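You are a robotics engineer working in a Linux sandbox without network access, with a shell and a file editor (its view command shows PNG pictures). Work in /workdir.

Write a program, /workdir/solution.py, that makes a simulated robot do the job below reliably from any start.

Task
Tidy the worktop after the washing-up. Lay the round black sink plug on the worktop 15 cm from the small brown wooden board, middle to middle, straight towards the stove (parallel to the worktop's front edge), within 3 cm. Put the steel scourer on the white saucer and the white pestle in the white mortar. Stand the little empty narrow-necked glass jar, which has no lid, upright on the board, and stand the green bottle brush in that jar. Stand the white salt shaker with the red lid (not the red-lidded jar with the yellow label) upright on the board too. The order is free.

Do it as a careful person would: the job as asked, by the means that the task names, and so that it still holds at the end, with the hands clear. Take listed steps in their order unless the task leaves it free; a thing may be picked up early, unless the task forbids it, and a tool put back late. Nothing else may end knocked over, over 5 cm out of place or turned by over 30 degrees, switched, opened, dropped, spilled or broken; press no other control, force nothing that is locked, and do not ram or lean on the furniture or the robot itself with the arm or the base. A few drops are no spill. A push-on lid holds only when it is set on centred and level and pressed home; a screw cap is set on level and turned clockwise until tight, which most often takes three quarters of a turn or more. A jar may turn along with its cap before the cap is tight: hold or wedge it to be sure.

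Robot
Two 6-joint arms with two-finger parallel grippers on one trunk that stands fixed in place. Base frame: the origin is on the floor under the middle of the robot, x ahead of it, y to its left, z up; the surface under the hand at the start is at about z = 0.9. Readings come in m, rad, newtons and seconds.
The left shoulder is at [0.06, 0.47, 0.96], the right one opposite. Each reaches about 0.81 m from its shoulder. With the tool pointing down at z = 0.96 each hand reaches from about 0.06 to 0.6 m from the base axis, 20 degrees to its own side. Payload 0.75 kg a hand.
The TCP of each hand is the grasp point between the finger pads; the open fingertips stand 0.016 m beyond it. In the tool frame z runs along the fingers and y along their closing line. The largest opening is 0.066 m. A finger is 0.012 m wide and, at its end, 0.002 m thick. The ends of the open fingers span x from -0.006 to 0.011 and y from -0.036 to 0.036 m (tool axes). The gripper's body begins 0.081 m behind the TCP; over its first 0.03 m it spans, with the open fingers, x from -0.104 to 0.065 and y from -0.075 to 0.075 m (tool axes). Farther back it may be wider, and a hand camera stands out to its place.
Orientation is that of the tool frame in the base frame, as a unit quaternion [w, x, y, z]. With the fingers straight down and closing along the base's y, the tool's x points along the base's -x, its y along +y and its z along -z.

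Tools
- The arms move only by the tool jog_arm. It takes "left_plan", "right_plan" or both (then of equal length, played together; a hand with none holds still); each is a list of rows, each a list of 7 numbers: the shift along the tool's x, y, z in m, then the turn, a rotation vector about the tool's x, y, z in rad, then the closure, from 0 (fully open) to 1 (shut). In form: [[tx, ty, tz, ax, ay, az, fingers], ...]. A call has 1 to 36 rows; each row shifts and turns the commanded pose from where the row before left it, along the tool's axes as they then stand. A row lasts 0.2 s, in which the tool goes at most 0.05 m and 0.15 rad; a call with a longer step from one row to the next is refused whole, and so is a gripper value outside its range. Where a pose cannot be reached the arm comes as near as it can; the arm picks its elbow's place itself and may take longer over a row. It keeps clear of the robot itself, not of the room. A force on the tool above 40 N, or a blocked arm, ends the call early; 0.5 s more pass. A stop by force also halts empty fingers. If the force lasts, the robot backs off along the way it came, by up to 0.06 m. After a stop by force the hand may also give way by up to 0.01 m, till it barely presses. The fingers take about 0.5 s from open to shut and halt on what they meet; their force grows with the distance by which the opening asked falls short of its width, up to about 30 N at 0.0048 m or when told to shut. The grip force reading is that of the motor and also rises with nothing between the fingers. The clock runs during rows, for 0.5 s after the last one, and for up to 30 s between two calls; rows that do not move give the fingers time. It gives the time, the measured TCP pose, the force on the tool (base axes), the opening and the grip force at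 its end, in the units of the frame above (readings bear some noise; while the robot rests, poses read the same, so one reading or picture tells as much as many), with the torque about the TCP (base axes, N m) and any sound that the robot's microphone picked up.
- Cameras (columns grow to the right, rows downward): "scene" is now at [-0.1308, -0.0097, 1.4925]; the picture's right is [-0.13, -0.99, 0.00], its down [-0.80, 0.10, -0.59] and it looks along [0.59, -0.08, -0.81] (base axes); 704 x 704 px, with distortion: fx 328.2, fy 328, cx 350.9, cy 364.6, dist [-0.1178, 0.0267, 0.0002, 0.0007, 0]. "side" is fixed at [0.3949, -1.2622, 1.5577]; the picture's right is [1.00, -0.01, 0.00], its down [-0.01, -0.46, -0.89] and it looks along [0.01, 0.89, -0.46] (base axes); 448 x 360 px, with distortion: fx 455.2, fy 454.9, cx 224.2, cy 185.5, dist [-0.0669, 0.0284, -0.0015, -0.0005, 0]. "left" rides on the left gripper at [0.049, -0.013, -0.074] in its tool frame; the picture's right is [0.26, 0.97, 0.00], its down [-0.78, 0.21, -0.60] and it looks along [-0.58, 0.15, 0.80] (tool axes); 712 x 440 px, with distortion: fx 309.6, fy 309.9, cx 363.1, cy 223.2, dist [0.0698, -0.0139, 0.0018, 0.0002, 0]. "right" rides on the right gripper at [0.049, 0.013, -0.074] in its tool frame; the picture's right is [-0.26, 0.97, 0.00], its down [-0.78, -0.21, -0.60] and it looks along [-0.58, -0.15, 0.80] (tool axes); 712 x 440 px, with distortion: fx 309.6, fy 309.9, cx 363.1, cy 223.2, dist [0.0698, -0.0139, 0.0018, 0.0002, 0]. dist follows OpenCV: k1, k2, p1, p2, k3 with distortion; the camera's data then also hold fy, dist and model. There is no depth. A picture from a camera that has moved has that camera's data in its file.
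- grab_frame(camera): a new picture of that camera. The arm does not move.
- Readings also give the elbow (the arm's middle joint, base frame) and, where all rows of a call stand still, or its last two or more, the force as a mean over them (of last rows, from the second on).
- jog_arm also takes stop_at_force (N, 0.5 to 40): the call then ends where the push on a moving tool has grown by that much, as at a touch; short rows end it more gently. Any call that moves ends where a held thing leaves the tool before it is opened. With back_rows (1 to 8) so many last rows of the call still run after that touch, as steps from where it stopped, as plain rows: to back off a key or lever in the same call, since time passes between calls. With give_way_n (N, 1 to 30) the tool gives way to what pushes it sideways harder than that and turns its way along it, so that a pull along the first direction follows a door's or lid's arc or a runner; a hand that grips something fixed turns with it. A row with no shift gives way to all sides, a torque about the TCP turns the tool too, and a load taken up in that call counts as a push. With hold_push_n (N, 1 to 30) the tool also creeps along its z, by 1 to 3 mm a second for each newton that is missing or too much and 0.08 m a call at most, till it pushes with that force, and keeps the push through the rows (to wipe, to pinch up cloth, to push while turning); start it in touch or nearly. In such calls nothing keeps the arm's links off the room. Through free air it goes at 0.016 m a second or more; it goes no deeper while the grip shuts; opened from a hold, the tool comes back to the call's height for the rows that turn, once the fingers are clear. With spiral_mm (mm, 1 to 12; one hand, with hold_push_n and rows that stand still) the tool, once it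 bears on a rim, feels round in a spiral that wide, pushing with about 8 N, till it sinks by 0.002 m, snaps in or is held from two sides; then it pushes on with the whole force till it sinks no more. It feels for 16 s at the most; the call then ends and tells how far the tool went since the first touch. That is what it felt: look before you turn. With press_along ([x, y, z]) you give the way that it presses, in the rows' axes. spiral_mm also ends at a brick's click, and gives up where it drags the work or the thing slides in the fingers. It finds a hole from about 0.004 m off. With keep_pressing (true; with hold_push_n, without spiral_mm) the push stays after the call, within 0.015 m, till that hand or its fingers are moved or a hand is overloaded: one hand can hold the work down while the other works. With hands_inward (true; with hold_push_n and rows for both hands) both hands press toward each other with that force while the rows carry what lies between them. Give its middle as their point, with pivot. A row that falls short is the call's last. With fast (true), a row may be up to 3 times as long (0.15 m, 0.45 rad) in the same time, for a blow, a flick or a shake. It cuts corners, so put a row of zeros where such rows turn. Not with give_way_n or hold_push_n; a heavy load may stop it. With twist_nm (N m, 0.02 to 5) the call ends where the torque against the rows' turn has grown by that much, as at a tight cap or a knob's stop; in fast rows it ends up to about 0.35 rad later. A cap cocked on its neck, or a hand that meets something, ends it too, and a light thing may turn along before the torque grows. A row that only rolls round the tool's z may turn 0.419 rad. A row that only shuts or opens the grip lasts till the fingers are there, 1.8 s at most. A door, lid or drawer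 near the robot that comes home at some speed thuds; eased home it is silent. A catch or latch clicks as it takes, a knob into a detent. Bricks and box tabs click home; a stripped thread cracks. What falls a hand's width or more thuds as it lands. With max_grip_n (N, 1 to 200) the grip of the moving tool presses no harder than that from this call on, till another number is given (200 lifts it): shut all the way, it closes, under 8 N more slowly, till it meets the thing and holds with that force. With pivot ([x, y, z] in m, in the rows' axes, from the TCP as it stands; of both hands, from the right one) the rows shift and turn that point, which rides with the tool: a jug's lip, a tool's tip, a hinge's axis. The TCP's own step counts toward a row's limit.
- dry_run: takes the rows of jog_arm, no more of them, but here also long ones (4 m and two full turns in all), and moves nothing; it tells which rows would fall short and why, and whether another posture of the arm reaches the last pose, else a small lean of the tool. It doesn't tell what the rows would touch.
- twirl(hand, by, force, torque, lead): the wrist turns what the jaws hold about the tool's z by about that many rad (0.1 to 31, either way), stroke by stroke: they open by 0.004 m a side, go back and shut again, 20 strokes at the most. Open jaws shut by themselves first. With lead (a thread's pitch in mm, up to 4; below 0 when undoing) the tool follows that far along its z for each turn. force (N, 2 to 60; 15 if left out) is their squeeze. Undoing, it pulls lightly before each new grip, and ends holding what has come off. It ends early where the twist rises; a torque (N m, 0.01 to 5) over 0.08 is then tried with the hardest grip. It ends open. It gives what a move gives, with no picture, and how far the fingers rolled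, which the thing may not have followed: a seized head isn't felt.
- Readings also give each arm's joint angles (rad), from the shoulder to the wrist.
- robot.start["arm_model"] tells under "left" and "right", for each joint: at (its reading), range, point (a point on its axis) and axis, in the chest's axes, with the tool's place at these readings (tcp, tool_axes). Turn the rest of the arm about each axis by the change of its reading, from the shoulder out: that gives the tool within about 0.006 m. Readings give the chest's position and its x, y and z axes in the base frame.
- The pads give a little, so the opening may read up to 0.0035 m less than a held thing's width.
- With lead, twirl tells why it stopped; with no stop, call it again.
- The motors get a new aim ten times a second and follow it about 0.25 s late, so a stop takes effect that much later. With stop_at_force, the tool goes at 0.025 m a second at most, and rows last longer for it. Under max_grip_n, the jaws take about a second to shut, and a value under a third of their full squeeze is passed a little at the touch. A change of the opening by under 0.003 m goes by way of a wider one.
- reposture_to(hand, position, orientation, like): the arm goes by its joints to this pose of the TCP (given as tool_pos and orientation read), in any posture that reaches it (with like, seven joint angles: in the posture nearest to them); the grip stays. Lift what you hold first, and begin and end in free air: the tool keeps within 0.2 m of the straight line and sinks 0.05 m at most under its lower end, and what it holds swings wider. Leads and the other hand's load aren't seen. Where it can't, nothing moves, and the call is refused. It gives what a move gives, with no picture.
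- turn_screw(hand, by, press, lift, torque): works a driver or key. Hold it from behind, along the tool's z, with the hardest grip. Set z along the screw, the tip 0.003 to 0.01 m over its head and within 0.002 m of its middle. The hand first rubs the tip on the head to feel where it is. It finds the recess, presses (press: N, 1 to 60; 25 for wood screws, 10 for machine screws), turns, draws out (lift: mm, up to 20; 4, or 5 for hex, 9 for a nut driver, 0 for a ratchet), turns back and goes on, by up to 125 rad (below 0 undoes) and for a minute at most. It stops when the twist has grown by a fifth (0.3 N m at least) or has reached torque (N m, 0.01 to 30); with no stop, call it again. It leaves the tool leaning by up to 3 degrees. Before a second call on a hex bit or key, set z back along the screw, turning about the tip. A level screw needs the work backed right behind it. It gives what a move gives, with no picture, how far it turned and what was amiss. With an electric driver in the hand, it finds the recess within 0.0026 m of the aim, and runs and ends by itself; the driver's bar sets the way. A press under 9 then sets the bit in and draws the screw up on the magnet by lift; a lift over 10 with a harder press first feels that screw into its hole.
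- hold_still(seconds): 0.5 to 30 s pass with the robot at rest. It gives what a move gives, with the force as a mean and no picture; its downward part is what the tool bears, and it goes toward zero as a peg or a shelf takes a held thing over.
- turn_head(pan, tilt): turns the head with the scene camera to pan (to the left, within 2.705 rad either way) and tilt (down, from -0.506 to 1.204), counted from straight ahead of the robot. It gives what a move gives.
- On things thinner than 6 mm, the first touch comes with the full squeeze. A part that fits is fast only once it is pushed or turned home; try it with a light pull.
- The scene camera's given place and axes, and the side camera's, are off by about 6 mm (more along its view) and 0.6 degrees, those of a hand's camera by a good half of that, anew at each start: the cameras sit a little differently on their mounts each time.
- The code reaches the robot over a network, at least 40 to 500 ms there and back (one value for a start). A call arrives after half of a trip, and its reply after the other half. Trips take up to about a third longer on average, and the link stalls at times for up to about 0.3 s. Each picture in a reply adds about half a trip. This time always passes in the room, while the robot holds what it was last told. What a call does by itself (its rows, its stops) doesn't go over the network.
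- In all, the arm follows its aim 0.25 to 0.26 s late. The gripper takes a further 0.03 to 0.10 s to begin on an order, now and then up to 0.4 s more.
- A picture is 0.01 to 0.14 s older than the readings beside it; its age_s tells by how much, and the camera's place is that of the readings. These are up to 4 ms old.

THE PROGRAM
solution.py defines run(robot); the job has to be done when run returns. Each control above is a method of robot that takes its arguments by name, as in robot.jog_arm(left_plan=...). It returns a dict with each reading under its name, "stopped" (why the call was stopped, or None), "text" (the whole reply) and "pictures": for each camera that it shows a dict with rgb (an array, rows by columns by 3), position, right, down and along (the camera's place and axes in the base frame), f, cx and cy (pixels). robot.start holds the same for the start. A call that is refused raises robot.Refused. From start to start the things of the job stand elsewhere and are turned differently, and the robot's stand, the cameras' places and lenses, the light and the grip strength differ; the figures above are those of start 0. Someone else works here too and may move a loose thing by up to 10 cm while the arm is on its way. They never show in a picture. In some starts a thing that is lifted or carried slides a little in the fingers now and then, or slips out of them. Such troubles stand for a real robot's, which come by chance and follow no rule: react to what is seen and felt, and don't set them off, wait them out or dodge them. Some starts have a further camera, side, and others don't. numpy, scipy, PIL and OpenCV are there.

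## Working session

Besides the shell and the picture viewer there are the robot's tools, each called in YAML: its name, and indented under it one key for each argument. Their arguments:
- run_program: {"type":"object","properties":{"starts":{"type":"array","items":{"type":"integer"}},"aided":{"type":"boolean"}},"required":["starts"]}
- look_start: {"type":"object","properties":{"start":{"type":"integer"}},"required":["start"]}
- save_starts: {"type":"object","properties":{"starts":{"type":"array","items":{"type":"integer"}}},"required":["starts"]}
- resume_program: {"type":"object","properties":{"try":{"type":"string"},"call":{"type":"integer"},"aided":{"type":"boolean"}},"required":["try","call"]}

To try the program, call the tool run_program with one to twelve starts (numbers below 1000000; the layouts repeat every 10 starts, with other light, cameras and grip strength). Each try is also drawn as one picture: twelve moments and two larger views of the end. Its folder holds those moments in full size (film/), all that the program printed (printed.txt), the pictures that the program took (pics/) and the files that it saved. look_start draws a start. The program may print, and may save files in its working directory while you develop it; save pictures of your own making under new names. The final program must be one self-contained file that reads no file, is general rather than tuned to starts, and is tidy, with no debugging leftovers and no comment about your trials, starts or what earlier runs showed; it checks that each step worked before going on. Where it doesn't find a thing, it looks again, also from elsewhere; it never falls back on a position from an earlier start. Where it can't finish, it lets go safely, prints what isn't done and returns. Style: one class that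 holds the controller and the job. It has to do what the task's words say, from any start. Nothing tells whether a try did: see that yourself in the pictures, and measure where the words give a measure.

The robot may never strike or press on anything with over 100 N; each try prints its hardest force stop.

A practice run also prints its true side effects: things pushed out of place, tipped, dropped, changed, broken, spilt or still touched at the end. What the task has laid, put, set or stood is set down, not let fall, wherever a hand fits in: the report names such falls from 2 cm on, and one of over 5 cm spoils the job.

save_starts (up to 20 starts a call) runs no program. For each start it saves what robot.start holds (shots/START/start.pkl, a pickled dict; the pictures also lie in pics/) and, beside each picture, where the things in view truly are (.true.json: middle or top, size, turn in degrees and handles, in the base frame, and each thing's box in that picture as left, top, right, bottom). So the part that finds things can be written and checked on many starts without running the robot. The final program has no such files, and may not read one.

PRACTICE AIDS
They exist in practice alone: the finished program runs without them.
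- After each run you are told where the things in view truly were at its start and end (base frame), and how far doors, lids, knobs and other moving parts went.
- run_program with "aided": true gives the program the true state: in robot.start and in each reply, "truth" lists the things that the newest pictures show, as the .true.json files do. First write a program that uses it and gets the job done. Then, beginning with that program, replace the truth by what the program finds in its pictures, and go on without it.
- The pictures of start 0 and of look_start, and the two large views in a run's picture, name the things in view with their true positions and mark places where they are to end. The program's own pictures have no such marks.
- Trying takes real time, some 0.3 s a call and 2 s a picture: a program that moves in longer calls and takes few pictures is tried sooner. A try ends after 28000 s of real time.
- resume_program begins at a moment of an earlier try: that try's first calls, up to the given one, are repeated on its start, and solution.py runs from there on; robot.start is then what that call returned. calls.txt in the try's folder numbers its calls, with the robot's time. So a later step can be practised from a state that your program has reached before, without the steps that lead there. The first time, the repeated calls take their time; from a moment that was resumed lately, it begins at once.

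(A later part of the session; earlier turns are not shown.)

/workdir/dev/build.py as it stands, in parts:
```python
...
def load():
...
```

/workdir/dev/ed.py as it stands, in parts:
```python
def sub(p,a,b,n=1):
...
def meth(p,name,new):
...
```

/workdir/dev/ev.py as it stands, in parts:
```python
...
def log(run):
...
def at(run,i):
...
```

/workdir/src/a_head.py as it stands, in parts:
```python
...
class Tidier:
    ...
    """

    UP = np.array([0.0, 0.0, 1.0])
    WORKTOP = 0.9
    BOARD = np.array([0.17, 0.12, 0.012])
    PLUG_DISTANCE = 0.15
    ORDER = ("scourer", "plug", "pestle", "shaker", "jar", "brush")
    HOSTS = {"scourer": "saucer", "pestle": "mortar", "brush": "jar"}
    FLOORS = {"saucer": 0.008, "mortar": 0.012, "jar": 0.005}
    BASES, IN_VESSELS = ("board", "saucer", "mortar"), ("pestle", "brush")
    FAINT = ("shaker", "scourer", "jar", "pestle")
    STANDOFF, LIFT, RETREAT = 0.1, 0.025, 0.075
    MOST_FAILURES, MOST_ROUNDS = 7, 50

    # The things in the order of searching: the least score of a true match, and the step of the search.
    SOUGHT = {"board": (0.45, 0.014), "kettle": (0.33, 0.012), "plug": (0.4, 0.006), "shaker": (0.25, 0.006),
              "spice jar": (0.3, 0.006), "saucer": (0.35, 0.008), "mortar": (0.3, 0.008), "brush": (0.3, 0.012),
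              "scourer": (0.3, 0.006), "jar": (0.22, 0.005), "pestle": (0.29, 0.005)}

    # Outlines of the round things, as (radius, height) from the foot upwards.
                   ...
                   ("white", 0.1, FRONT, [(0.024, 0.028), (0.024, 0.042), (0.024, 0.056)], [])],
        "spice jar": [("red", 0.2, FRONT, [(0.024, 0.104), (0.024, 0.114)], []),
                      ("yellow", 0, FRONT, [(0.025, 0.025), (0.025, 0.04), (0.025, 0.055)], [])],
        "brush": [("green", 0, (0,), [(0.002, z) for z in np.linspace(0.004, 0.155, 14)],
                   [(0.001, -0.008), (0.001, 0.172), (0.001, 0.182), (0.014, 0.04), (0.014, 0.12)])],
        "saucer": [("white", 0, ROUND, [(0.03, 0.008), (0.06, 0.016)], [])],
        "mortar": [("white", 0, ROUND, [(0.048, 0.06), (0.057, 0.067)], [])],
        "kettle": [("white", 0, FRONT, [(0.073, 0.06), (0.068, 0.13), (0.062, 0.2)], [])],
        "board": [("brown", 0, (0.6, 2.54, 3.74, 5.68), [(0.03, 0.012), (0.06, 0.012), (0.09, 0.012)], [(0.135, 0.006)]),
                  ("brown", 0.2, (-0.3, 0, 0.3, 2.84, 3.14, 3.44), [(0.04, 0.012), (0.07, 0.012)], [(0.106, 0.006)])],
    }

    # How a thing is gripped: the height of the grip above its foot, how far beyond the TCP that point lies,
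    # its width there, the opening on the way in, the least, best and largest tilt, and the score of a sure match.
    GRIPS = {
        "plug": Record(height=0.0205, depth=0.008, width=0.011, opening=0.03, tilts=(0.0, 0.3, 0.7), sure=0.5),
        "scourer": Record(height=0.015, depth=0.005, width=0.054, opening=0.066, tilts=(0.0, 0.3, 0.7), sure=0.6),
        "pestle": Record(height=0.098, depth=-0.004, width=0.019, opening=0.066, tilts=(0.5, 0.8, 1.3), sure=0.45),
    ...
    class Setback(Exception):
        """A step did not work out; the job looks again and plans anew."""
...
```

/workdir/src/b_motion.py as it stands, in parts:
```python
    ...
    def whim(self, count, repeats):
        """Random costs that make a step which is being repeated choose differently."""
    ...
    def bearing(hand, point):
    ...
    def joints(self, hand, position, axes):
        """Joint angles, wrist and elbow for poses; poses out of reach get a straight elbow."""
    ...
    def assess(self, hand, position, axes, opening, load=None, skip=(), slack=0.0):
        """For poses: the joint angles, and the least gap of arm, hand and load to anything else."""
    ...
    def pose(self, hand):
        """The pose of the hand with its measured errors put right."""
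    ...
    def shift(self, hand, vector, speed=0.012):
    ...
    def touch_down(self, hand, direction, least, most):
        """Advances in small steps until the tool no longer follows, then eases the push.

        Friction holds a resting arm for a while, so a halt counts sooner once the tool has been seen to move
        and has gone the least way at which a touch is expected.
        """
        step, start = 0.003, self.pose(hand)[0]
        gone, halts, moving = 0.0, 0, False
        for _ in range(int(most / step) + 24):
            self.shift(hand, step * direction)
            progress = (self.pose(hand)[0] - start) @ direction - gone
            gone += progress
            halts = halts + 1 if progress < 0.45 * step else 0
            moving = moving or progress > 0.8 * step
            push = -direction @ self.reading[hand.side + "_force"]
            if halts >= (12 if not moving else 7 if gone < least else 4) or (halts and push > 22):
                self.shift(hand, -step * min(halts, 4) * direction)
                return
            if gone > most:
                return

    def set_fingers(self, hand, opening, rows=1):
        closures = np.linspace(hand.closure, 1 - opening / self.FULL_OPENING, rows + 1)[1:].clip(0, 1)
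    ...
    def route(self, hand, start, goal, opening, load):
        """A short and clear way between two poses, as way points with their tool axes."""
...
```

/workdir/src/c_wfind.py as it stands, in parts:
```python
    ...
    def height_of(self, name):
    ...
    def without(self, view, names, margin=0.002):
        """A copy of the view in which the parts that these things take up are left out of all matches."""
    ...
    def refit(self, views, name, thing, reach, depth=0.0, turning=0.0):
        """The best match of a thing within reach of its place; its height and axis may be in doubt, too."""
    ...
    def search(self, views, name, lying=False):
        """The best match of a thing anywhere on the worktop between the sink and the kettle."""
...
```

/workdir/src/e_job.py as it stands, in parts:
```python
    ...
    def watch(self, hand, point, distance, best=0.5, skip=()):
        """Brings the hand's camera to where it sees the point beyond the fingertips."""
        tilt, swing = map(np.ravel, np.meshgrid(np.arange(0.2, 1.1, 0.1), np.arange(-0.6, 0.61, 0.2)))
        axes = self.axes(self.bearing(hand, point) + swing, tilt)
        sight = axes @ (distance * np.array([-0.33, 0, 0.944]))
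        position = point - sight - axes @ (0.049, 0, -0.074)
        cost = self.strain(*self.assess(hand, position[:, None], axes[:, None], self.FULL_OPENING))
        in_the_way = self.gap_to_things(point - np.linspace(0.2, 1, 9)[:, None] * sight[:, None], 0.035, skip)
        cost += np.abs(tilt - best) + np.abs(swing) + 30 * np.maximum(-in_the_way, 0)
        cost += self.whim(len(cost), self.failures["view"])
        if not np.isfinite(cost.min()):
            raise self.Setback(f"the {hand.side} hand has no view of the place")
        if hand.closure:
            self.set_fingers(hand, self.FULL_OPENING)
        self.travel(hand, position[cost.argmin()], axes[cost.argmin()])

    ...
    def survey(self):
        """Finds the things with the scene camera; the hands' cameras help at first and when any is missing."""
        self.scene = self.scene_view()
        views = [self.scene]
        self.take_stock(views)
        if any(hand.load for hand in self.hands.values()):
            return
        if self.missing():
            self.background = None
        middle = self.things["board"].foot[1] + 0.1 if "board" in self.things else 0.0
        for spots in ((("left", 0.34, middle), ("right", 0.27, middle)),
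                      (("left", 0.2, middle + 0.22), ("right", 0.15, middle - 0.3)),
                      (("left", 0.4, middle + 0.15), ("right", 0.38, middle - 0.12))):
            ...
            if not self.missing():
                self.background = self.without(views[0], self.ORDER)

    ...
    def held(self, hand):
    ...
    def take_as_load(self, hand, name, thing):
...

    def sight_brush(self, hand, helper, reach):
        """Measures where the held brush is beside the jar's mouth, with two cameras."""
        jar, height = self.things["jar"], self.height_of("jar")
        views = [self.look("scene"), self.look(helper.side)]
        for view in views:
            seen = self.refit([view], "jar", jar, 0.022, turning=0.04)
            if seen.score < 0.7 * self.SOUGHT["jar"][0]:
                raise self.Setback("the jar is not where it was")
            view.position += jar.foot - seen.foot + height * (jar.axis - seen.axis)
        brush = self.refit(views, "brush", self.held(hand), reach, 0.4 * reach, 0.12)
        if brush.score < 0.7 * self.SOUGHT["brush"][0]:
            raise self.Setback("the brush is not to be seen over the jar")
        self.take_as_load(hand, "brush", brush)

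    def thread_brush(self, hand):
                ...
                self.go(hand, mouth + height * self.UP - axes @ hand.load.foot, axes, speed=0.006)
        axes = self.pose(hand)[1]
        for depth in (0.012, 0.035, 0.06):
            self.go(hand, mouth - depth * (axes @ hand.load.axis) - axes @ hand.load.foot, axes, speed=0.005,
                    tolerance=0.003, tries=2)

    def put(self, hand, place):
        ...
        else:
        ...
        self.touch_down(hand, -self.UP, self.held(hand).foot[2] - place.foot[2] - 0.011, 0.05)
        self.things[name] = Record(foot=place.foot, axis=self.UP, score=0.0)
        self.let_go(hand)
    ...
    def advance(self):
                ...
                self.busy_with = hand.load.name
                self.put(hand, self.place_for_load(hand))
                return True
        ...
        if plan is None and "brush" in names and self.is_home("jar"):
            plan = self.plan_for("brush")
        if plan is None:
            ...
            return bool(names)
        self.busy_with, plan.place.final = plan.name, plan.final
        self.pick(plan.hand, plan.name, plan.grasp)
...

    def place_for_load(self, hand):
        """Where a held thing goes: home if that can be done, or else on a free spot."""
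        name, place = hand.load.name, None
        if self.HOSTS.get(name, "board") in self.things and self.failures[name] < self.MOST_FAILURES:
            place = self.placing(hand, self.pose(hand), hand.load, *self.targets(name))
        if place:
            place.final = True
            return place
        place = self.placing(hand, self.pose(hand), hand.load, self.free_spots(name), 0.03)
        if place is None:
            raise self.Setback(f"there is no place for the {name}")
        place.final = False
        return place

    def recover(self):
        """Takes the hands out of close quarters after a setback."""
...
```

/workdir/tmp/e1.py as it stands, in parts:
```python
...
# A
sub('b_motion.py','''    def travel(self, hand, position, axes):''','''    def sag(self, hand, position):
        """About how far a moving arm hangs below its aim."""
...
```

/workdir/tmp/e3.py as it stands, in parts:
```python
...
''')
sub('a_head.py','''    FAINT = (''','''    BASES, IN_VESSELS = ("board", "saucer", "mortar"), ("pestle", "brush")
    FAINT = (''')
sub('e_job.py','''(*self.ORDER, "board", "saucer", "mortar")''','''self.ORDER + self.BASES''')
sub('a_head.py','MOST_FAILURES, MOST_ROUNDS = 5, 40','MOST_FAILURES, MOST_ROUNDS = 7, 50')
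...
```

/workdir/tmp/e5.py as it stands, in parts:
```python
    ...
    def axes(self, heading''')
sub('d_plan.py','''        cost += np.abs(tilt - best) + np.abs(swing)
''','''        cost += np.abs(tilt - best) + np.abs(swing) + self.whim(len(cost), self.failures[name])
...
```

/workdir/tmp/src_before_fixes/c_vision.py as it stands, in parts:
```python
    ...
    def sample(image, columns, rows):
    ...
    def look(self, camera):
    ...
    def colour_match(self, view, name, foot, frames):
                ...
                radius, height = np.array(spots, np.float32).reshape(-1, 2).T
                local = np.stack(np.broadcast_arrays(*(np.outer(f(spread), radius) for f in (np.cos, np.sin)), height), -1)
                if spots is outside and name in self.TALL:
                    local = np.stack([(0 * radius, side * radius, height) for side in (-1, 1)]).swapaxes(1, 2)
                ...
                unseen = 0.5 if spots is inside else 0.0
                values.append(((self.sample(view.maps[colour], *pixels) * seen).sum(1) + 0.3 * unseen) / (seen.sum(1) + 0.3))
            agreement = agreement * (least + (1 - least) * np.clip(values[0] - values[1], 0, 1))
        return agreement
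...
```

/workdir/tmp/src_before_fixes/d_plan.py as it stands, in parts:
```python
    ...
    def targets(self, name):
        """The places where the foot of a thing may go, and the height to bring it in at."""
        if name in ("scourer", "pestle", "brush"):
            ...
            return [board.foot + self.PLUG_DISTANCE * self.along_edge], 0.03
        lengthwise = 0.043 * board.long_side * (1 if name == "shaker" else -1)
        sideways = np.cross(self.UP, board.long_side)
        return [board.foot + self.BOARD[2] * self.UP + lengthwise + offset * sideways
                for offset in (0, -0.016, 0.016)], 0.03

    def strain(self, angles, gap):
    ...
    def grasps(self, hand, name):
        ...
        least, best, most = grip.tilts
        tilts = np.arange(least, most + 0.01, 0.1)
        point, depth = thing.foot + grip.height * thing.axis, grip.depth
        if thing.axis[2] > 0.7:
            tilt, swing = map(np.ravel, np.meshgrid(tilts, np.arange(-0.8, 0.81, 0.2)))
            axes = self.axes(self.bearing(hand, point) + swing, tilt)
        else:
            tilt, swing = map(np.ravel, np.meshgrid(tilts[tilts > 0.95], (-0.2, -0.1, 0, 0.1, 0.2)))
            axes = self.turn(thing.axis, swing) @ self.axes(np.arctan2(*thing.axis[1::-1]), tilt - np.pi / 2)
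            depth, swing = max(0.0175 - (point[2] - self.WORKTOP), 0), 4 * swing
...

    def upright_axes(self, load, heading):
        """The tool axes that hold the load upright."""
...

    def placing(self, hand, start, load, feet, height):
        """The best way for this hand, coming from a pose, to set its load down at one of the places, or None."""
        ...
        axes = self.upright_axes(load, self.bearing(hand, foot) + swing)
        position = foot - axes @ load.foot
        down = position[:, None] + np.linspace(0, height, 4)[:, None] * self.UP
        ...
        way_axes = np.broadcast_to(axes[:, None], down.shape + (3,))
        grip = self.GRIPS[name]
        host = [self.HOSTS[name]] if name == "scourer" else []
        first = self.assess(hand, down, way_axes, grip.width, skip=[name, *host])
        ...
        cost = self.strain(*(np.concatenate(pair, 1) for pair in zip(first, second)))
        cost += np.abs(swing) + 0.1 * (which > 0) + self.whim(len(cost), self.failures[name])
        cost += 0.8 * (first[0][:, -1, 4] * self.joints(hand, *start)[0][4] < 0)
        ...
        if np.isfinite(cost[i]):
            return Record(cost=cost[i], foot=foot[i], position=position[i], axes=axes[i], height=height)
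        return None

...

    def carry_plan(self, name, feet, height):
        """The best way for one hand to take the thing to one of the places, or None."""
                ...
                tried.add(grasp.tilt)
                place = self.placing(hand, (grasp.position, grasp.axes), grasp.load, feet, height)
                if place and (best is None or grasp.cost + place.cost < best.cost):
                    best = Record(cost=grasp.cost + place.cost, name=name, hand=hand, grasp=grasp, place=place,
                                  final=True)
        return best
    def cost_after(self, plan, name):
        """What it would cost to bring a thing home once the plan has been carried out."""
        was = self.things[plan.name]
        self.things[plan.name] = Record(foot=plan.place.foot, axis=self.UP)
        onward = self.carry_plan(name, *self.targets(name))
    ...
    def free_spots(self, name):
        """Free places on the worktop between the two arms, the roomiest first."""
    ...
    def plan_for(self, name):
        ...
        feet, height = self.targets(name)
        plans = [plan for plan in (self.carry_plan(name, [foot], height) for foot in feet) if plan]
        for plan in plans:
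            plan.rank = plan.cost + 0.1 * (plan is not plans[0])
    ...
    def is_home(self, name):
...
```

View /workdir/tmp/s.png

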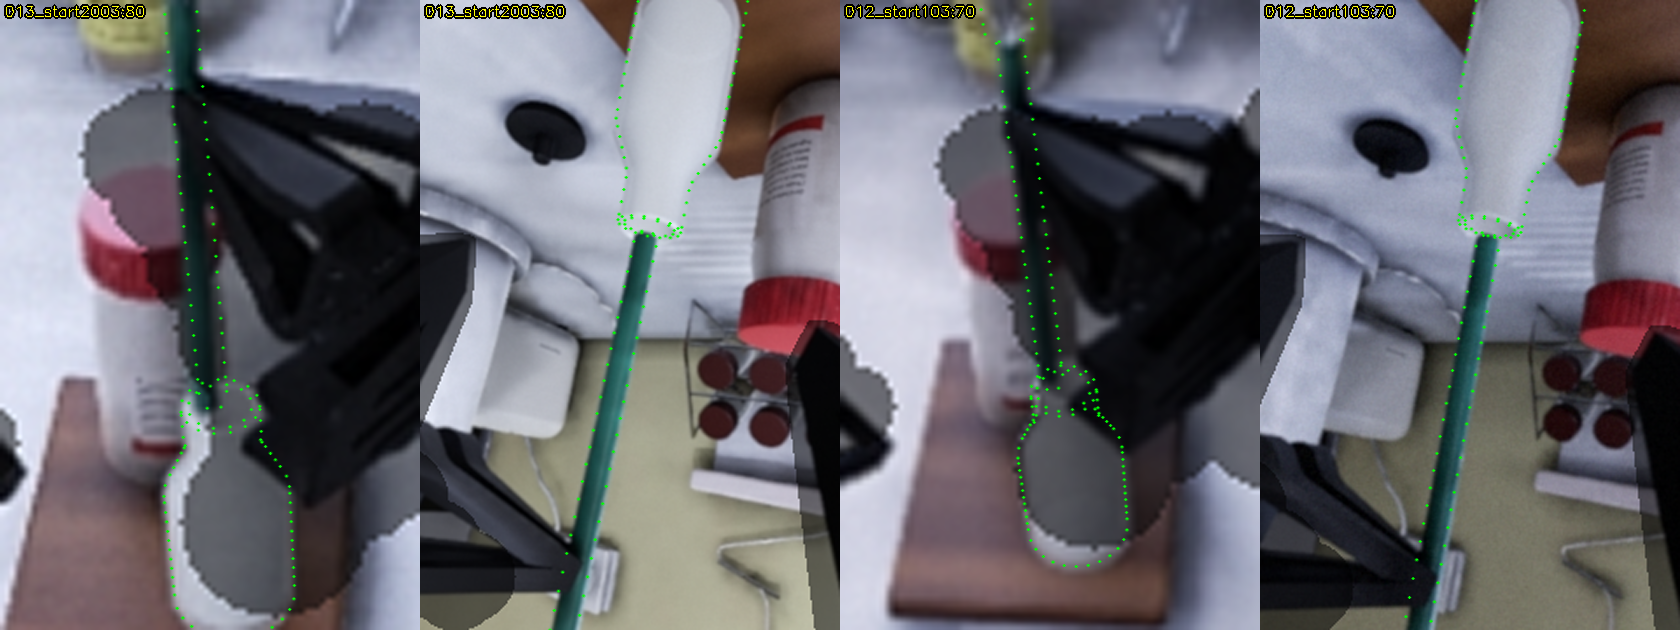

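```bash
cd /workdir/dev && cat > t38.py <<'E'
# variants of the brush sighting against the truth
from ev import *
import collections,os
def old(t,views,hand,jar):
    for view in views:
        seen=t.refit([view],'jar',jar,0.022,turning=0.04); view.position=view.position+jar.foot-seen.foot+.092*(jar.axis-seen.axis)
    return t.refit(views,'brush',t.held(hand),.015,.006,.12)
def new(t,views,hand,jar,turn=0.04):
    view=views[1]; seen=t.refit([view],'jar',jar,0.022,turning=turn); view.position=view.position+jar.foot-seen.foot+.092*(jar.axis-seen.axis)
    views[0].free[3:-3,3:-3]=1
    return t.refit(views,'brush',t.held(hand),.015,.006,.12)
V={'old':old,'new':new,'new0':lambda *a:new(*a,0.)}
if __name__=='__main__':
  R=collections.defaultdict(list)
  for run in sys.argv[1:]:
    L=log(run); idx=[i for i,e in enumerate(L) if e[0].startswith('sight') and e[1]['camera']!='scene'][-2:]; out=''
    for i in idx:
        for k,f in V.items():
            t,v2,T=at(run,i); _,v1,_=at(run,i-1); hand=[h for h in t.hands.values() if h.load][0]; jar=t.things['jar']
            b=f(t,[v1,v2],hand,jar); tr=np.array(T['bottle brush']['centre'])-T['bottle brush jar']['centre']+[0,0,.046]
            mid=(b.foot+.095*b.axis-jar.foot-tr)*1000; tip=(b.foot+.095*UP-jar.foot-tr)*1000; tl=T['bottle brush']['tilt']
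            R[k].append((*mid,*tip[:2],tl,np.degrees(np.arccos(b.axis[2]))))
            if i==idx[-1]: out+=' | %s %.2f mid %3d %3d %3d tip %3d %3d a%d'%(k,b.score,*mid.round(),*tip[:2].round(),round(R[k][-1][-1]))
    if idx: print(run[9:],'t%d'%tl,out)
  for k,v in R.items():
    v=np.array(v); ok=v[:,5]<=1; print(k,'mid',v[:,:3].mean(0).round(1),v[:,:3].std(0).round(1),'tip',v[ok,3:5].mean(0).round(1),v[ok,3:5].std(0).round(1),ok.sum(),'tilt err',np.abs(v[:,6]-v[:,5]).mean().round(1))
E
time python3 t38.py $(cd ../runs; ls -d 011* 012* 013*)
```

```text
12 t4  | old 0.51 mid   2   0   2 tip   3   6 a3 | new 0.53 mid   0   1   2 tip   1   6 a3 | new0 0.52 mid   1   1   1 tip   1   6 a3
14 t1  | old 0.59 mid   1  -2  -1 tip   1  -3 a1 | new 0.57 mid   2  -2  -1 tip   2  -3 a1 | new0 0.54 mid   1  -2  -1 tip   0  -2 a1
15 t1  | old 0.58 mid   1  -1  -1 tip   2  -2 a1 | new 0.56 mid   1  -1  -2 tip   2  -1 a1 | new0 0.56 mid   0  -1  -2 tip   2  -2 a1
26 t1  | old 0.55 mid   1  -1   1 tip   1  -2 a0 | new 0.54 mid   1  -1   1 tip   1  -2 a0 | new0 0.54 mid   1  -1   1 tip   2  -2 a0
8 t1  | old 0.56 mid  -2   2   2 tip   0   2 a1 | new 0.52 mid  -2   2  -1 tip   1   1 a2 | new0 0.52 mid  -2   2   0 tip   1   1 a2
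9 t1  | old 0.55 mid   1   0  -1 tip   0   2 a1 | new 0.53 mid   1   0  -1 tip   0   1 a1 | new0 0.53 mid   1   0  -1 tip   0   1 a1
100 t1  | old 0.65 mid   1  -1  -3 tip   3  -2 a1 | new 0.62 mid   2  -1  -3 tip   4  -2 a2 | new0 0.62 mid   1  -1  -3 tip   3  -2 a2
101 t2  | old 0.51 mid   2   0  -3 tip   5   1 a2 | new 0.51 mid   3  -1  -2 tip   5   1 a2 | new0 0.51 mid   3  -1  -3 tip   5   1 a2
102 t2  | old 0.53 mid   2   0  -4 tip   3   1 a1 | new 0.50 mid   3   0   0 tip   2   2 a1 | new0 0.51 mid   2   0   0 tip   2   2 a1
103 t1  | old 0.41 mid   3  -2  -1 tip   4  -4 a2 | new 0.38 mid   1   1  -1 tip   1  -2 a1 | new0 0.38 mid   1   0  -2 tip   1  -2 a1
104 t1  | old 0.59 mid   1  -1  -3 tip   1   0 a1 | new 0.57 mid   1   0  -1 tip   2   1 a1 | new0 0.60 mid  -1   0   1 tip  -2   2 a1
105 t0  | old 0.56 mid  -1   2  -1 tip   0   0 a1 | new 0.56 mid   0   1   0 tip   0  -1 a1 | new0 0.56 mid   0   1  -1 tip   0  -1 a1
106 t0  | old 0.50 mid  -1   2   2 tip   0   0 a1 | new 0.45 mid  -1   2   2 tip   0   0 a1 | new0 0.45 mid   0   1   2 tip   0   0 a1
107 t1  | old 0.60 mid   0  -1  -1 tip   1   0 a1 | new 0.58 mid   0  -1  -1 tip   0   1 a1 | new0 0.58 mid   0  -1  -1 tip   0   1 a1
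108 t1  | old 0.56 mid   1  -1  -2 tip   1   0 a1 | new 0.52 mid   2  -1  -1 tip   1   1 a1 | new0 0.53 mid   2  -1  -1 tip   1   0 a1
109 t0  | old 0.54 mid   0   0  -2 tip   0   0 a0 | new 0.52 mid   0   0  -2 tip   0  -1 a1 | new0 0.52 mid   0   0  -2 tip   0  -1 a0
112 t2  | old 0.57 mid   2  -1  -2 tip   3   1 a1 | new 0.55 mid   2  -1  -2 tip   3   1 a1 | new0 0.56 mid   2  -1  -1 tip   3   1 a1
113 t2  | old 0.42 mid   3  -1   3 tip   0  -1 a1 | new 0.47 mid  -1   2   2 tip  -4   2 a2 | new0 0.46 mid   0   3   2 tip  -3   3 a2
1001 t1  | old 0.57 mid   0   0  -1 tip  -1   0 a0 | new 0.51 mid   0   0   0 tip   0   0 a0 | new0 0.51 mid   0   0  -1 tip   0   0 a0
2003 t1  | old 0.47 mid   3  -3  -1 tip   6  -3 a2 | new 0.49 mid   1  -2  -1 tip   4  -2 a1 | new0 0.48 mid   2  -2  -1 tip   4  -2 a1
2005 t1  | old 0.60 mid  -2   1   1 tip   1   1 a2 | new 0.57 mid  -3   2   1 tip   0   1 a2 | new0 0.57 mid  -3   2   1 tip   0   1 a2
2009 t3  | old 0.54 mid   0   0  -4 tip   1   3 a2 | new 0.52 mid   1  -1  -3 tip   1   2 a2 | new0 0.51 mid   1  -1  -4 tip   1   3 a2
3006 t1  | old 0.46 mid   1   1   2 tip   1   0 a1 | new 0.44 mid   1   1   1 tip   2   0 a1 | new0 0.43 mid   0   2   1 tip   0   1 a1
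3008 t1  | old 0.61 mid   0  -1  -1 tip   2   0 a1 | new 0.56 mid   0  -1  -1 tip   1   0 a1 | new0 0.57 mid   1  -1  -2 tip   2   0 a1
old mid [ 0.9 -0.4 -0.8] [1.5 1.3 2. ] tip [ 1.3 -0.6] [1.6 1.6] 37 tilt err 0.5
new mid [ 0.6 -0.1 -0.7] [1.3 1.2 1.7] tip [ 1.1 -0.4] [1.2 1.4] 37 tilt err 0.5
new0 mid [ 0.5 -0.  -0.7] [1.3 1.2 1.9] tip [ 0.8 -0.3] [1.4 1.3] 37 tilt err 0.4
real	1m4.253s
user	1m1.172s
sys	0m1.112s
```

```bash
cd /workdir && python3 - <<'E'
import re,glob,numpy as np
for f in sorted(glob.glob('runs/01[0-3]*/dev.txt')):
    name=None; out=[]
    for l in open(f):
        m=re.search(r'PICK (\w+)',l)
        if m: name=m[1]; a=None
        m=re.search(r'(picked|touch) width (\S+) truth (\[.*?\]) (\d+) err (\[.*?\])',l)
        if m:
            v=(float(m[2]),int(m[4]),np.array(eval(m[5])))
            if m[1]=='picked': a=v
            elif a and name not in('brush',):
                d=v[2]-a[2]
                if abs(d[2])>=6 or v[1]>=6 or abs(v[0]-a[0])>.002: out.append(f'{name} dz{d[2]} tilt{a[1]}>{v[1]} dw{(v[0]-a[0])*1000:.0f}')
    if out: print(f.split('/')[1],out)
E
```

```text
010_start1 ['scourer dz1 tilt15>14 dw0', 'pestle dz4 tilt1>6 dw-2']
010_start2 ['scourer dz1 tilt12>9 dw0', 'plug dz-1 tilt7>7 dw-0']
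010_start3 ['scourer dz1 tilt10>10 dw0', 'shaker dz8 tilt0>0 dw-0']
010_start4 ['shaker dz9 tilt1>0 dw-0']
010_start5 ['scourer dz0 tilt8>9 dw0']
010_start6 ['scourer dz0 tilt9>9 dw-0']
011_start12 ['scourer dz2 tilt13>12 dw0']
011_start14 ['scourer dz0 tilt10>10 dw0', 'shaker dz8 tilt1>0 dw0']
011_start15 ['scourer dz1 tilt9>10 dw0', 'pestle dz6 tilt93>3 dw0']
011_start26 ['scourer dz1 tilt9>15 dw-2']
011_start8 ['scourer dz2 tilt9>8 dw0']
011_start9 ['scourer dz-1 tilt9>9 dw-1']
012_start100 ['scourer dz2 tilt11>11 dw0', 'pestle dz7 tilt1>1 dw-0']
012_start101 ['scourer dz-1 tilt11>11 dw-0', 'plug dz6 tilt1>0 dw0', 'shaker dz10 tilt2>6 dw0']
012_start102 ['scourer dz1 tilt11>11 dw0']
012_start103 ['scourer dz0 tilt10>10 dw-0']
012_start104 ['scourer dz-1 tilt10>7 dw-1', 'shaker dz9 tilt0>1 dw-0']
012_start105 ['scourer dz2 tilt8>10 dw0']
012_start106 ['scourer dz-1 tilt11>11 dw0']
012_start107 ['scourer dz-1 tilt12>8 dw-0']
012_start108 ['scourer dz1 tilt9>9 dw0']
012_start109 ['scourer dz0 tilt15>14 dw-0']
012_start112 ['scourer dz-1 tilt11>11 dw-2']
012_start113 ['scourer dz2 tilt10>10 dw-0', 'shaker dz9 tilt1>0 dw-0']
013_start1001 ['scourer dz0 tilt10>11 dw-1', 'shaker dz40 tilt1>0 dw2', 'jar dz8 tilt1>0 dw-1']
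013_start1004 ['scourer dz-2 tilt10>10 dw0', 'jar dz39 tilt0>91 dw-5']
013_start2000 ['scourer dz3 tilt10>8 dw-0', 'pestle dz11 tilt6>9 dw0']
013_start2003 ['scourer dz-1 tilt10>10 dw-0', 'jar dz6 tilt92>2 dw-1']
013_start2005 ['scourer dz1 tilt9>10 dw0', 'jar dz-2 tilt22>16 dw-0']
013_start2009 ['scourer dz-1 tilt9>9 dw-1', 'pestle dz1 tilt15>19 dw-0', 'shaker dz21 tilt1>32 dw1', 'shaker dz8 tilt88>1 dw-2']
013_start3006 ['scourer dz-1 tilt11>11 dw0', 'shaker dz7 tilt89>2 dw0']
013_start3008 ['scourer dz1 tilt11>11 dw0', 'shaker dz38 tilt0>0 dw1']
```

```bash
cd /workdir && cat > tmp/e4.py <<'E'
import sys; sys.path.insert(0,'/workdir/dev')
from ed import *
sub('e_job.py','self.without(views[0], self.ORDER)','self.without(views[0], self.ORDER + self.BASES)')
meth('e_job.py','sight_brush','''
    def sight_brush(self, hand, helper, reach):
        """Measures where the held brush is beside the jar's mouth, with two cameras."""
        jar, scene, close = self.things["jar"], self.look("scene"), self.look(helper.side)
        scene.free[:] = 1
        seen = self.refit([close], "jar", jar, 0.022, turning=0.04)
        if seen.score < 0.7 * self.SOUGHT["jar"][0]:
            raise self.Setback("the jar is not where it was")
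        close.position += jar.foot - seen.foot + self.height_of("jar") * (jar.axis - seen.axis)
        brush = self.refit([scene, close], "brush", self.held(hand), reach, 0.4 * reach, 0.12)
        if brush.score < 0.7 * self.SOUGHT["brush"][0]:
            raise self.Setback("the brush is not to be seen over the jar")
        self.take_as_load(hand, "brush", brush)
''')
sub('e_job.py','''        axes = self.pose(hand)[1]
        for depth in (0.012, 0.035, 0.06):
''','''        self.shift(hand, miss * (1, 1, 0))
        if self.touch_down(hand, -self.UP, 0.0, 0.02 - miss[2]):
            raise self.Setback("the brush has met the jar's rim")
        for depth in (0.035, 0.06):
''')
sub('b_motion.py','''        """Advances in small steps until the tool no longer follows, then eases the push.
''','''        """Advances in small steps until the tool no longer follows, then eases the push; tells if it touched.
''')
sub('b_motion.py','''                self.shift(hand, -step * min(halts, 4) * direction)
                return
            if gone > most:
                return
''','''                self.shift(hand, -step * min(halts, 4) * direction)
                return True
            if gone > most:
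                break
        return False
''')
sub('e_job.py','''self.whim(len(cost), self.failures["view"])''','''self.whim(len(cost), self.failures[self.busy_with])''')
sub('d_plan.py','''        """The places where the foot of a thing may go, and the height to bring it in at."""''','''        """The places where the foot of a thing may go, the best first, and the height to bring it in at."""''')
sub('d_plan.py','''        lengthwise = 0.043 * board.long_side * (1 if name == "shaker" else -1)
        sideways = np.cross(self.UP, board.long_side)
        return [board.foot + self.BOARD[2] * self.UP + lengthwise + offset * sideways
                for offset in (0, -0.016, 0.016)], 0.03
''','''        places = [(0.043, 0), (0.043, -0.016), (0.043, 0.016)]
        places += [(lengthwise, sideways) for lengthwise in (0.054, -0.054) for sideways in (-0.028, 0, 0.028)]
        frame = np.array([board.long_side * (1 if name == "shaker" else -1), np.cross(self.UP, board.long_side)])
        return list(board.foot + self.BOARD[2] * self.UP + places @ frame), 0.03
''')
sub('d_plan.py','''0.1 * (which > 0) + self.whim''','''0.1 * (which > 0) + 2 * (which > 2) + self.whim''')
sub('d_plan.py','''        plans = [plan for plan in (self.carry_plan(name, [foot], height) for foot in feet) if plan]
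''','''        choices = [[foot] for foot in feet[:3]] + [feet] * (len(feet) > 3)
        plans = [plan for plan in (self.carry_plan(name, choice, height) for choice in choices) if plan]
''')
sub('c_vision.py','''                local = np.stack(np.broadcast_arrays(*(np.outer(f(spread), radius) for f in (np.cos, np.sin)), height), -1)
''','''                ring = np.outer(np.cos(spread), radius), np.outer(np.sin(spread), radius)
                local = np.stack(np.broadcast_arrays(*ring, height), -1)
''')
sub('c_vision.py','''                values.append(((self.sample(view.maps[colour], *pixels) * seen).sum(1) + 0.3 * unseen) / (seen.sum(1) + 0.3))
''','''                coloured = (self.sample(view.maps[colour], *pixels) * seen).sum(1)
                values.append((coloured + 0.3 * unseen) / (seen.sum(1) + 0.3))
''')
sub('a_head.py','''        "board": [("brown", 0, (0.6, 2.54, 3.74, 5.68), [(0.03, 0.012), (0.06, 0.012), (0.09, 0.012)], [(0.135, 0.006)]),
''','''        "board": [("brown", 0, (0.6, 2.54, 3.74, 5.68), [(r, 0.012) for r in (0.03, 0.06, 0.09)], [(0.135, 0.006)]),
''')
E
python3 tmp/e4.py; awk 'length>120{print FILENAME": "FNR}' src/*.py; cat dev/simplan.py | head -50
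```

```text
# the whole job's planning and routing without robot or pictures
from ev import *
import io,contextlib
class S(B.Tidier):
    def read_pose(s,h):
        return h.aim if hasattr(h,'aim') else super().read_pose(h)
    def width(s,h): return s.GRIPS[s.gr].width if h.closure==1 else (1-h.closure)*0.066
    def call(s,c,**k): return {'stopped':None}
    def play(s,h,poses,speed,**o): h.aim=poses[-1]
    def swing(s,h,p,a):
        h.aim=(p,a)
        if h.load: s.seq.append('~')
    def prepare(s): s.prepared=True
    def survey(s):
        for h in s.hands.values():
            if not h.load: s.park(h)
    def examine(s,h,n,r):
        if r>.02: s.things[n].foot=s.things[n].foot+s.rng.normal(0,.003,3)*[1,1,0]
    def check_place(s,h): pass
    def sight_brush(s,*a): pass
    def touch_down(s,h,d,*most): s.shift(h,d*0.012)
    def pick(s,h,n,g): s.gr=n; s.seq.append(' %s%s%.0f'%(n[:3],h.side[0].upper(),g.cost)); super().pick(h,n,g)
    def put(s,h,p): s.seq.append('%s%.0f'%('+' if p.final else '>',p.cost)); super().put(h,p)
    def recover(s): s.seq.append('!'); super().recover()
def case(seed,k,move=True):
    rng=np.random.default_rng([seed,k]); s=k%10; T={}
    for j in range(s,40,10): d,U=shot(j); T.update(U)
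    t=S(Record(start=d)); t.rng=rng; t.seq=[]; t.things,t.front=from_truth(T); what=''
    for th in t.things.values(): th.score=1
    for _ in range(200 if move else 0):
        n=rng.choice(list(NAMES)); a=rng.uniform(0,6.28); m=rng.uniform(.05,.1)*np.array([np.cos(a),np.sin(a),0]); th=t.things[n]; f=th.foot+m
        r=.085 if n=='board' else np.max(t.PROFILES[n],axis=0)[0]
        P=f+(np.linspace(0,.19,8)[:,None]*th.axis if n=='brush' else 0*m[None])+.005*UP
        if t.gap_to_things(P[None],r,[n])[0]>.005 and t.front+r<P[:,0].min() and P[:,0].max()<t.front+.47-r+.02 and f[1]<t.things['kettle'].foot[1]+.84-r: th.foot=f; what='%s %s'%(n,(m*1000).round()[:2]); break
    off=rng.normal(0,.008,3)*[1,1,0]; t.front+=off[0]
    for th in t.things.values(): th.foot=th.foot+off+rng.normal(0,.003,3)*[1,1,0]
    return t,s,what
if __name__=='__main__':
    for k in range(int(sys.argv[2]),int(sys.argv[3])):
        t,s,what=case(int(sys.argv[1]),k,k%20>=10); o=io.StringIO(); t0=time.process_time()
        with contextlib.redirect_stdout(o): t.work()
        L=o.getvalue().strip().split('\n')
        print(k,what,''.join(t.seq),'| %.0fs'%(time.process_time()-t0),sorted(set(L)-{'The worktop is tidy.'}) or '',flush=True)
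```

```bash
cd /workdir && cat > tmp/e5.py <<'E'
import sys; sys.path.insert(0,'/workdir/dev')
from ed import *
sub('d_plan.py','''        places += [(lengthwise, sideways) for lengthwise in (0.054, -0.054) for sideways in (-0.028, 0, 0.028)]
''','''        if self.is_home(self.PARTNERS[name]):
            places += [(lengthwise, sideways) for lengthwise in (0.054, -0.054) for sideways in (-0.028, 0, 0.028)]
''')
sub('a_head.py','''    FLOORS = {''','''    PARTNERS = {"jar": "shaker", "shaker": "jar"}
    FLOORS = {''')
sub('d_plan.py','''            tilt, swing = map(np.ravel, np.meshgrid(tilts[tilts > 0.95], (-0.2, -0.1, 0, 0.1, 0.2)))
''','''            tilt, swing = map(np.ravel, np.meshgrid(np.arange(max(least, 1.0), 2.2, 0.1), (-0.2, -0.1, 0, 0.1, 0.2)))
''')
sub('d_plan.py','''        tilts = np.arange(least, most + 0.01, 0.1)
''','')
sub('d_plan.py','''np.meshgrid(tilts, np.arange(-0.8, 0.81, 0.2))''','''np.meshgrid(np.arange(least, most + 0.01, 0.1), self.SWINGS)''')
sub('a_head.py','''    STANDOFF, LIFT''','''    SWINGS = np.arange(-0.8, 0.81, 0.2)
    STANDOFF, LIFT''')
meth('d_plan.py','upright_axes','')
s=open('/workdir/src/d_plan.py').read()
a=s.index('    def placing('); b=s.index('        position = foot - axes @ load.foot')
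s=s[:a]+'''    def placing(self, hand, start, load, feet, height, lying=False):
        """The best way for this hand, coming from a pose, to stand or lay its load at one of the places, or None."""
        name, grip = load.name, self.GRIPS[load.name]
        if not len(feet):
            return None
        which, swing = map(np.ravel, np.meshgrid(range(len(feet)), self.SWINGS))
        foot = np.array(feet)[which]
        axes = self.axes(self.bearing(hand, foot) + swing, np.arctan2(-load.axis[0], -load.axis[2]) - lying * np.pi / 2,
                         np.arcsin(load.axis[1]) * (load.axis[0] < -0.5))
        if lying:
            foot += grip.width / 2 * self.UP - self.height_of(name) / 2 * axes @ load.axis
'''+s[b:]
open('/workdir/src/d_plan.py','w').write(s)
sub('d_plan.py','''        grip = self.GRIPS[name]
        host = [''','''        host = [''')
sub('d_plan.py','''            return Record(cost=cost[i], foot=foot[i], position=position[i], axes=axes[i], height=height)
''','''            return Record(cost=cost[i], foot=foot[i], axis=axes[i] @ load.axis if lying else self.UP, axes=axes[i],
                          height=height, final=False)
''')
sub('d_plan.py','def carry_plan(self, name, feet, height):','def carry_plan(self, name, feet, height, lying=False):')
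sub('d_plan.py','grasp.load, feet, height)','grasp.load, feet, height, lying)')
sub('d_plan.py','''hand=hand, grasp=grasp, place=place,
                                  final=True)''','''hand=hand, grasp=grasp, place=place)''')
sub('d_plan.py','Record(foot=plan.place.foot, axis=self.UP)','plan.place')
meth('d_plan.py','plan_for','''
    def relays(self, name, lying):
        """Plans that put a thing down on a free spot, from where it can be brought home."""
        plans = [self.carry_plan(name, [spot], 0.03, lying) for spot in self.free_spots(name)]
        plans = [plan for plan in plans if plan and np.linalg.norm(plan.place.foot - self.things[name].foot) > 0.04]
        for plan in plans:
            plan.rank = plan.cost + self.cost_after(plan, name) + 3
        return [plan for plan in plans if np.isfinite(plan.rank)]

    def plan_for(self, name):
        """How to bring a thing home, or else to where it can be taken in a better way."""
        feet, height = self.targets(name)
        choices = [[foot] for foot in feet[:3]] + [feet] * (len(feet) > 3)
        plans = [plan for plan in (self.carry_plan(name, choice, height) for choice in choices) if plan]
        partner = self.PARTNERS.get(name)
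        for plan in plans:
            plan.place.final = True
            plan.rank = plan.cost + 0.1 * (plan is not plans[0])
            if partner in self.things and not self.is_home(partner):
                plan.rank += min(self.cost_after(plan, partner), 20)
        if name != "brush" and min((plan.cost for plan in plans), default=np.inf) > 5:
            plans += self.relays(name, lying=False)
        if not plans and self.things[name].axis[2] < 0.7:
            plans = self.relays(name, lying=True)
        return min(plans, key=lambda plan: plan.rank, default=None)
''')
sub('e_job.py','self.busy_with, plan.place.final = plan.name, plan.final','self.busy_with = plan.name')
sub('e_job.py','Record(foot=place.foot, axis=self.UP, score=0.0)','Record(foot=place.foot, axis=place.axis, score=0.0)')
meth('e_job.py','place_for_load','''
    def place_for_load(self, hand):
        """Where a held thing goes: home if that can be done, or else on a free spot."""
        name, pose = hand.load.name, self.pose(hand)
        if self.HOSTS.get(name, "board") in self.things and self.failures[name] < self.MOST_FAILURES:
            place = self.placing(hand, pose, hand.load, *self.targets(name))
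            if place:
                place.final = True
                return place
        for lying in (False, True)[name == "brush":1 + (name in self.TALL)]:
            place = self.placing(hand, pose, hand.load, self.free_spots(name), 0.03, lying)
            if place:
                return place
        raise self.Setback(f"there is no place for the {name}")
''')
E
python3 tmp/e5.py; grep -n "place\.position\|plan\.final\|upright_axes" src/*.py dev/aided.py dev/simplan.py; sed -i "s/def touch_down(s,h,d,\*most): s.shift(h,d\*0.012)/def touch_down(s,h,d,*most): s.shift(h,d*0.012)\n    def without(s,*a): pass\n    def sag(s,h,p): return 0*p/" dev/simplan.py; cd dev; (python3 simplan.py 7 0 10 > ../tmp/a.txt &  python3 simplan.py 7 10 20 > ../tmp/b.txt; wait); cat ../tmp/a.txt ../tmp/b.txt | cut -c1-200; grep -n -B3 -A3 "no clear" ../runs/013_start1004/dev.txt | cut -c1-200 | head -20
```

```text
0   scoL0+0 pluR0+0 pesR1>0 pesL0+0 shaR0+0 jarR0+0 bruR1+1~ | 12s 
1   scoL0+0 pluR0+0 pesL0+0 shaL0+0 jarL0+0 bruR1+1~ | 10s 
2   scoL0+0 pluR0+0 pesL0+0 jarL0+0 shaL1+1 bruR1+1~ | 11s 
3   scoL0+0 pluL0+0 pesL0+0 jarL0+0 shaL4+1 bruR1+1~ | 11s 
4   scoL0+0 pluR0+0 pesL0+0 jarR0+0 shaR3+1 bruR1+1~ | 11s 
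5   scoL0+0 pluL0+0 pesL0+0 shaL0+0 jarL0+0 bruR1+1~ | 10s 
6   scoL0+0 pluR1+0 pesL0+0 shaL0+0 jarR0+0 bruR1+1~ | 10s 
7   scoL0+0 pluL0+1 pesL0+0 shaL1+0 jarR0+0 bruR1+1~ | 10s 
8   scoL0+0 pluR0+0 pesL0+0 shaL0+0 jarL0+0 bruR1+1~ | 10s 
9   scoL0+0 pluR0+0 pesL0+0 shaL0+0 jarR0+0 bruR1+1~ | 10s 
10 mortar [-11. -55.]  scoL0+0 pluR0+0 pesR1>0 pesL0+0 shaR0+0 jarR0+0 bruR1+1~ | 12s 
11 board [-67.   3.]  scoL0+0 pesL0+0 shaL0+0 jarL0+0 bruR1+1~ pluR1+0 | 13s 
12 pestle [ 37. -88.]  scoL0+0 pluR0+0 pesL2+0 jarL0+0 shaL2+1 bruR0+1~ | 11s 
13 plug [49. 28.]  scoL0+0 pluL0+0 pesL0+0 jarL0+0 shaL5+1 bruR1+1~ | 12s 
14 brush [-61.  48.]  scoL0+0 pluR0+0 pesL0+0 jarR0+0 shaR2+1 bruR0+1~ | 11s 
15 brush [-50.  74.]  scoL0+0 pluL0+0 pesL0+0 shaL1+0 jarL0+0 bruR0+1~ | 10s 
16 plug [-48.  67.]  scoL0+0 pluL0>0 pluR0+0 pesL0+0 shaL0+0 jarR0+0 bruR1+1~ | 12s 
17 scourer [62. 23.]  scoL1+0 pluL0+1 pesL0+0 shaL1+0 jarR0+0 bruR1+1~ | 10s 
18 shaker [-57.  44.]  scoL0+0 pluR0+0 pesL0+0 shaL0+0 jarL1+0 bruR1+1~ | 10s 
19 jar [29. 67.]  scoL0+0 pluR0+0 pesL0+0 shaL0+0 jarR0+0 bruR1+1~ | 10s 
81-293 t=378 #59   placed width 0.0515 truth [0.4, -0.33, 0.912] 0 err 
82-295 t=381 #60 stock 1 boa:0.93[-3,11] ket:0.54 spi:0.69 sau:0.76[-3,7] mor:0.70[-5,4] bru:0.88[-4,12] sco*:0.45[-15,2] pes:0.74[-2,7] jar:0.58[-4,10] sha*:0.54[-4,10] plu*:0.92[-6,12] MISSING []
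83-295 t=381 PICK jar right tilt 1.00 cost 4.6 [411.0, -111.6, 933.5]
84:296 t=384 SETBACK there is no clear way for the right arm
85-296 t=384 RECOVER
86-297 t=384 #61 stock 1 boa:0.92[-3,11] ket:0.53 spi:0.69 sau:0.76[-3,7] mor:0.71[-5,4] bru:0.89[-4,13] sco*:0.45[-15,2] pes:0.74[-2,7] jar:0.54[-4,10] sha*:0.54[-4,10] plu*:0.93[-6,12] MISSING []
87-297 t=384 PICK jar right tilt 1.00 cost 4.7 [411.1, -111.7, 933.5]
88:298 t=389 SETBACK there is no clear way for the right arm
89-298 t=389 RECOVER
90-299 t=389 #62 stock 1 boa:0.93[-3,11] ket:0.54 spi:0.69 sau:0.76[-2,7] mor:0.70[-5,4] bru:0.87[-4,13] sco*:0.44[-15,2] pes:0.75[-2,7] jar:0.56[-4,10] sha*:0.53[-4,10] plu*:0.94[-6,12] MISSING []
91-299 t=389 PICK jar right tilt 1.00 cost 4.7 [411.1, -111.7, 933.5]
92:300 t=394 SETBACK there is no clear way for the right arm
93-300 t=394 RECOVER
94-301 t=394 #63 stock 1 boa:0.93[-3,11] ket:0.53 spi:0.69 sau:0.75[-3,7] mor:0.70[-5,4] bru:0.89[-4,12] sco*:0.46[-15,2] pes:0.75[-2,7] jar:0.58[-4,10] sha*:0.55[-4,10] plu*:0.94[-6,12] MISSING []
95-301 t=394 PICK jar right tilt 1.00 cost 4.8 [411.5, -111.8, 933.5]
96:302 t=398 SETBACK there is no clear way for the right arm
97-302 t=398 RECOVER
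98-303 t=398 #64 stock 1 boa:0.93[-3,11] ket:0.54 spi:0.69 sau:0.76[-2,7] mor:0.71[-5,4] bru:0.89[-4,13] sco*:0.44[-15,2] pes:0.75[-2,7] jar:0.61[-4,10] sha*:0.53[-4,10] plu*:0.93[-6,12] MISSING []
99-303 t=398 PICK jar right tilt 1.00 cost 4.8 [411.1, -111.6, 933.5]
100:304 t=403 SETBACK there is no clear way for the right arm
```

```bash
cd /workdir/dev && python3 - <<'E'
from ev import *
t,v,T=at('013_start1004',60); t.things=log('013_start1004')[61][4]['things']; t.failures.clear()
print({n:(h.foot.round(3),h.axis.round(2)) for n,h in t.things.items() if n in('jar','shaker','pestle','kettle')})
for n in('jar','pestle'):
    p=t.plan_for(n); h=p.hand; g=p.grasp; print(n,h.side,g.tilt,round(g.cost,1),round(p.place.cost,1),p.place.final,p.place.axis.round(2),p.place.foot.round(3))
    goal=g.position-.1*g.axes[:,2]; a,gap=t.assess(h,goal[None],g.axes[None],.066); print(a.round(2),gap,t.joints(h,*t.pose(h))[0].round(2))
    try: t.route(h,t.pose(h),(goal,g.axes),.066,None); print('ok')
    except t.Setback as e: print(e)
E
```

```text
{'kettle': (array([ 0.514, -0.561,  0.9  ]), array([0., 0., 1.])), 'pestle': (array([0.608, 0.116, 0.909]), array([ 0.86, -0.5 ,  0.  ])), 'jar': (array([ 0.411, -0.112,  0.933]), array([-0.7 , -0.71,  0.  ])), 'shaker': (array([ 0.441, -0.186,  0.912]), array([0., 0., 1.]))}
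jar right 1.0 4.6 1.5 True [0. 0. 1.] [ 0.35  -0.179  0.912]
[[ 0.97 -0.16  2.02 -0.38  0.77 -2.82]] [0.0524] [-0.03 -0.49  1.57  0.02  1.82 -0.02]
there is no clear way for the right armTraceback (most recent call last):
  File "<stdin>", line 5, in <module>
AttributeError: 'NoneType' object has no attribute 'hand'
```

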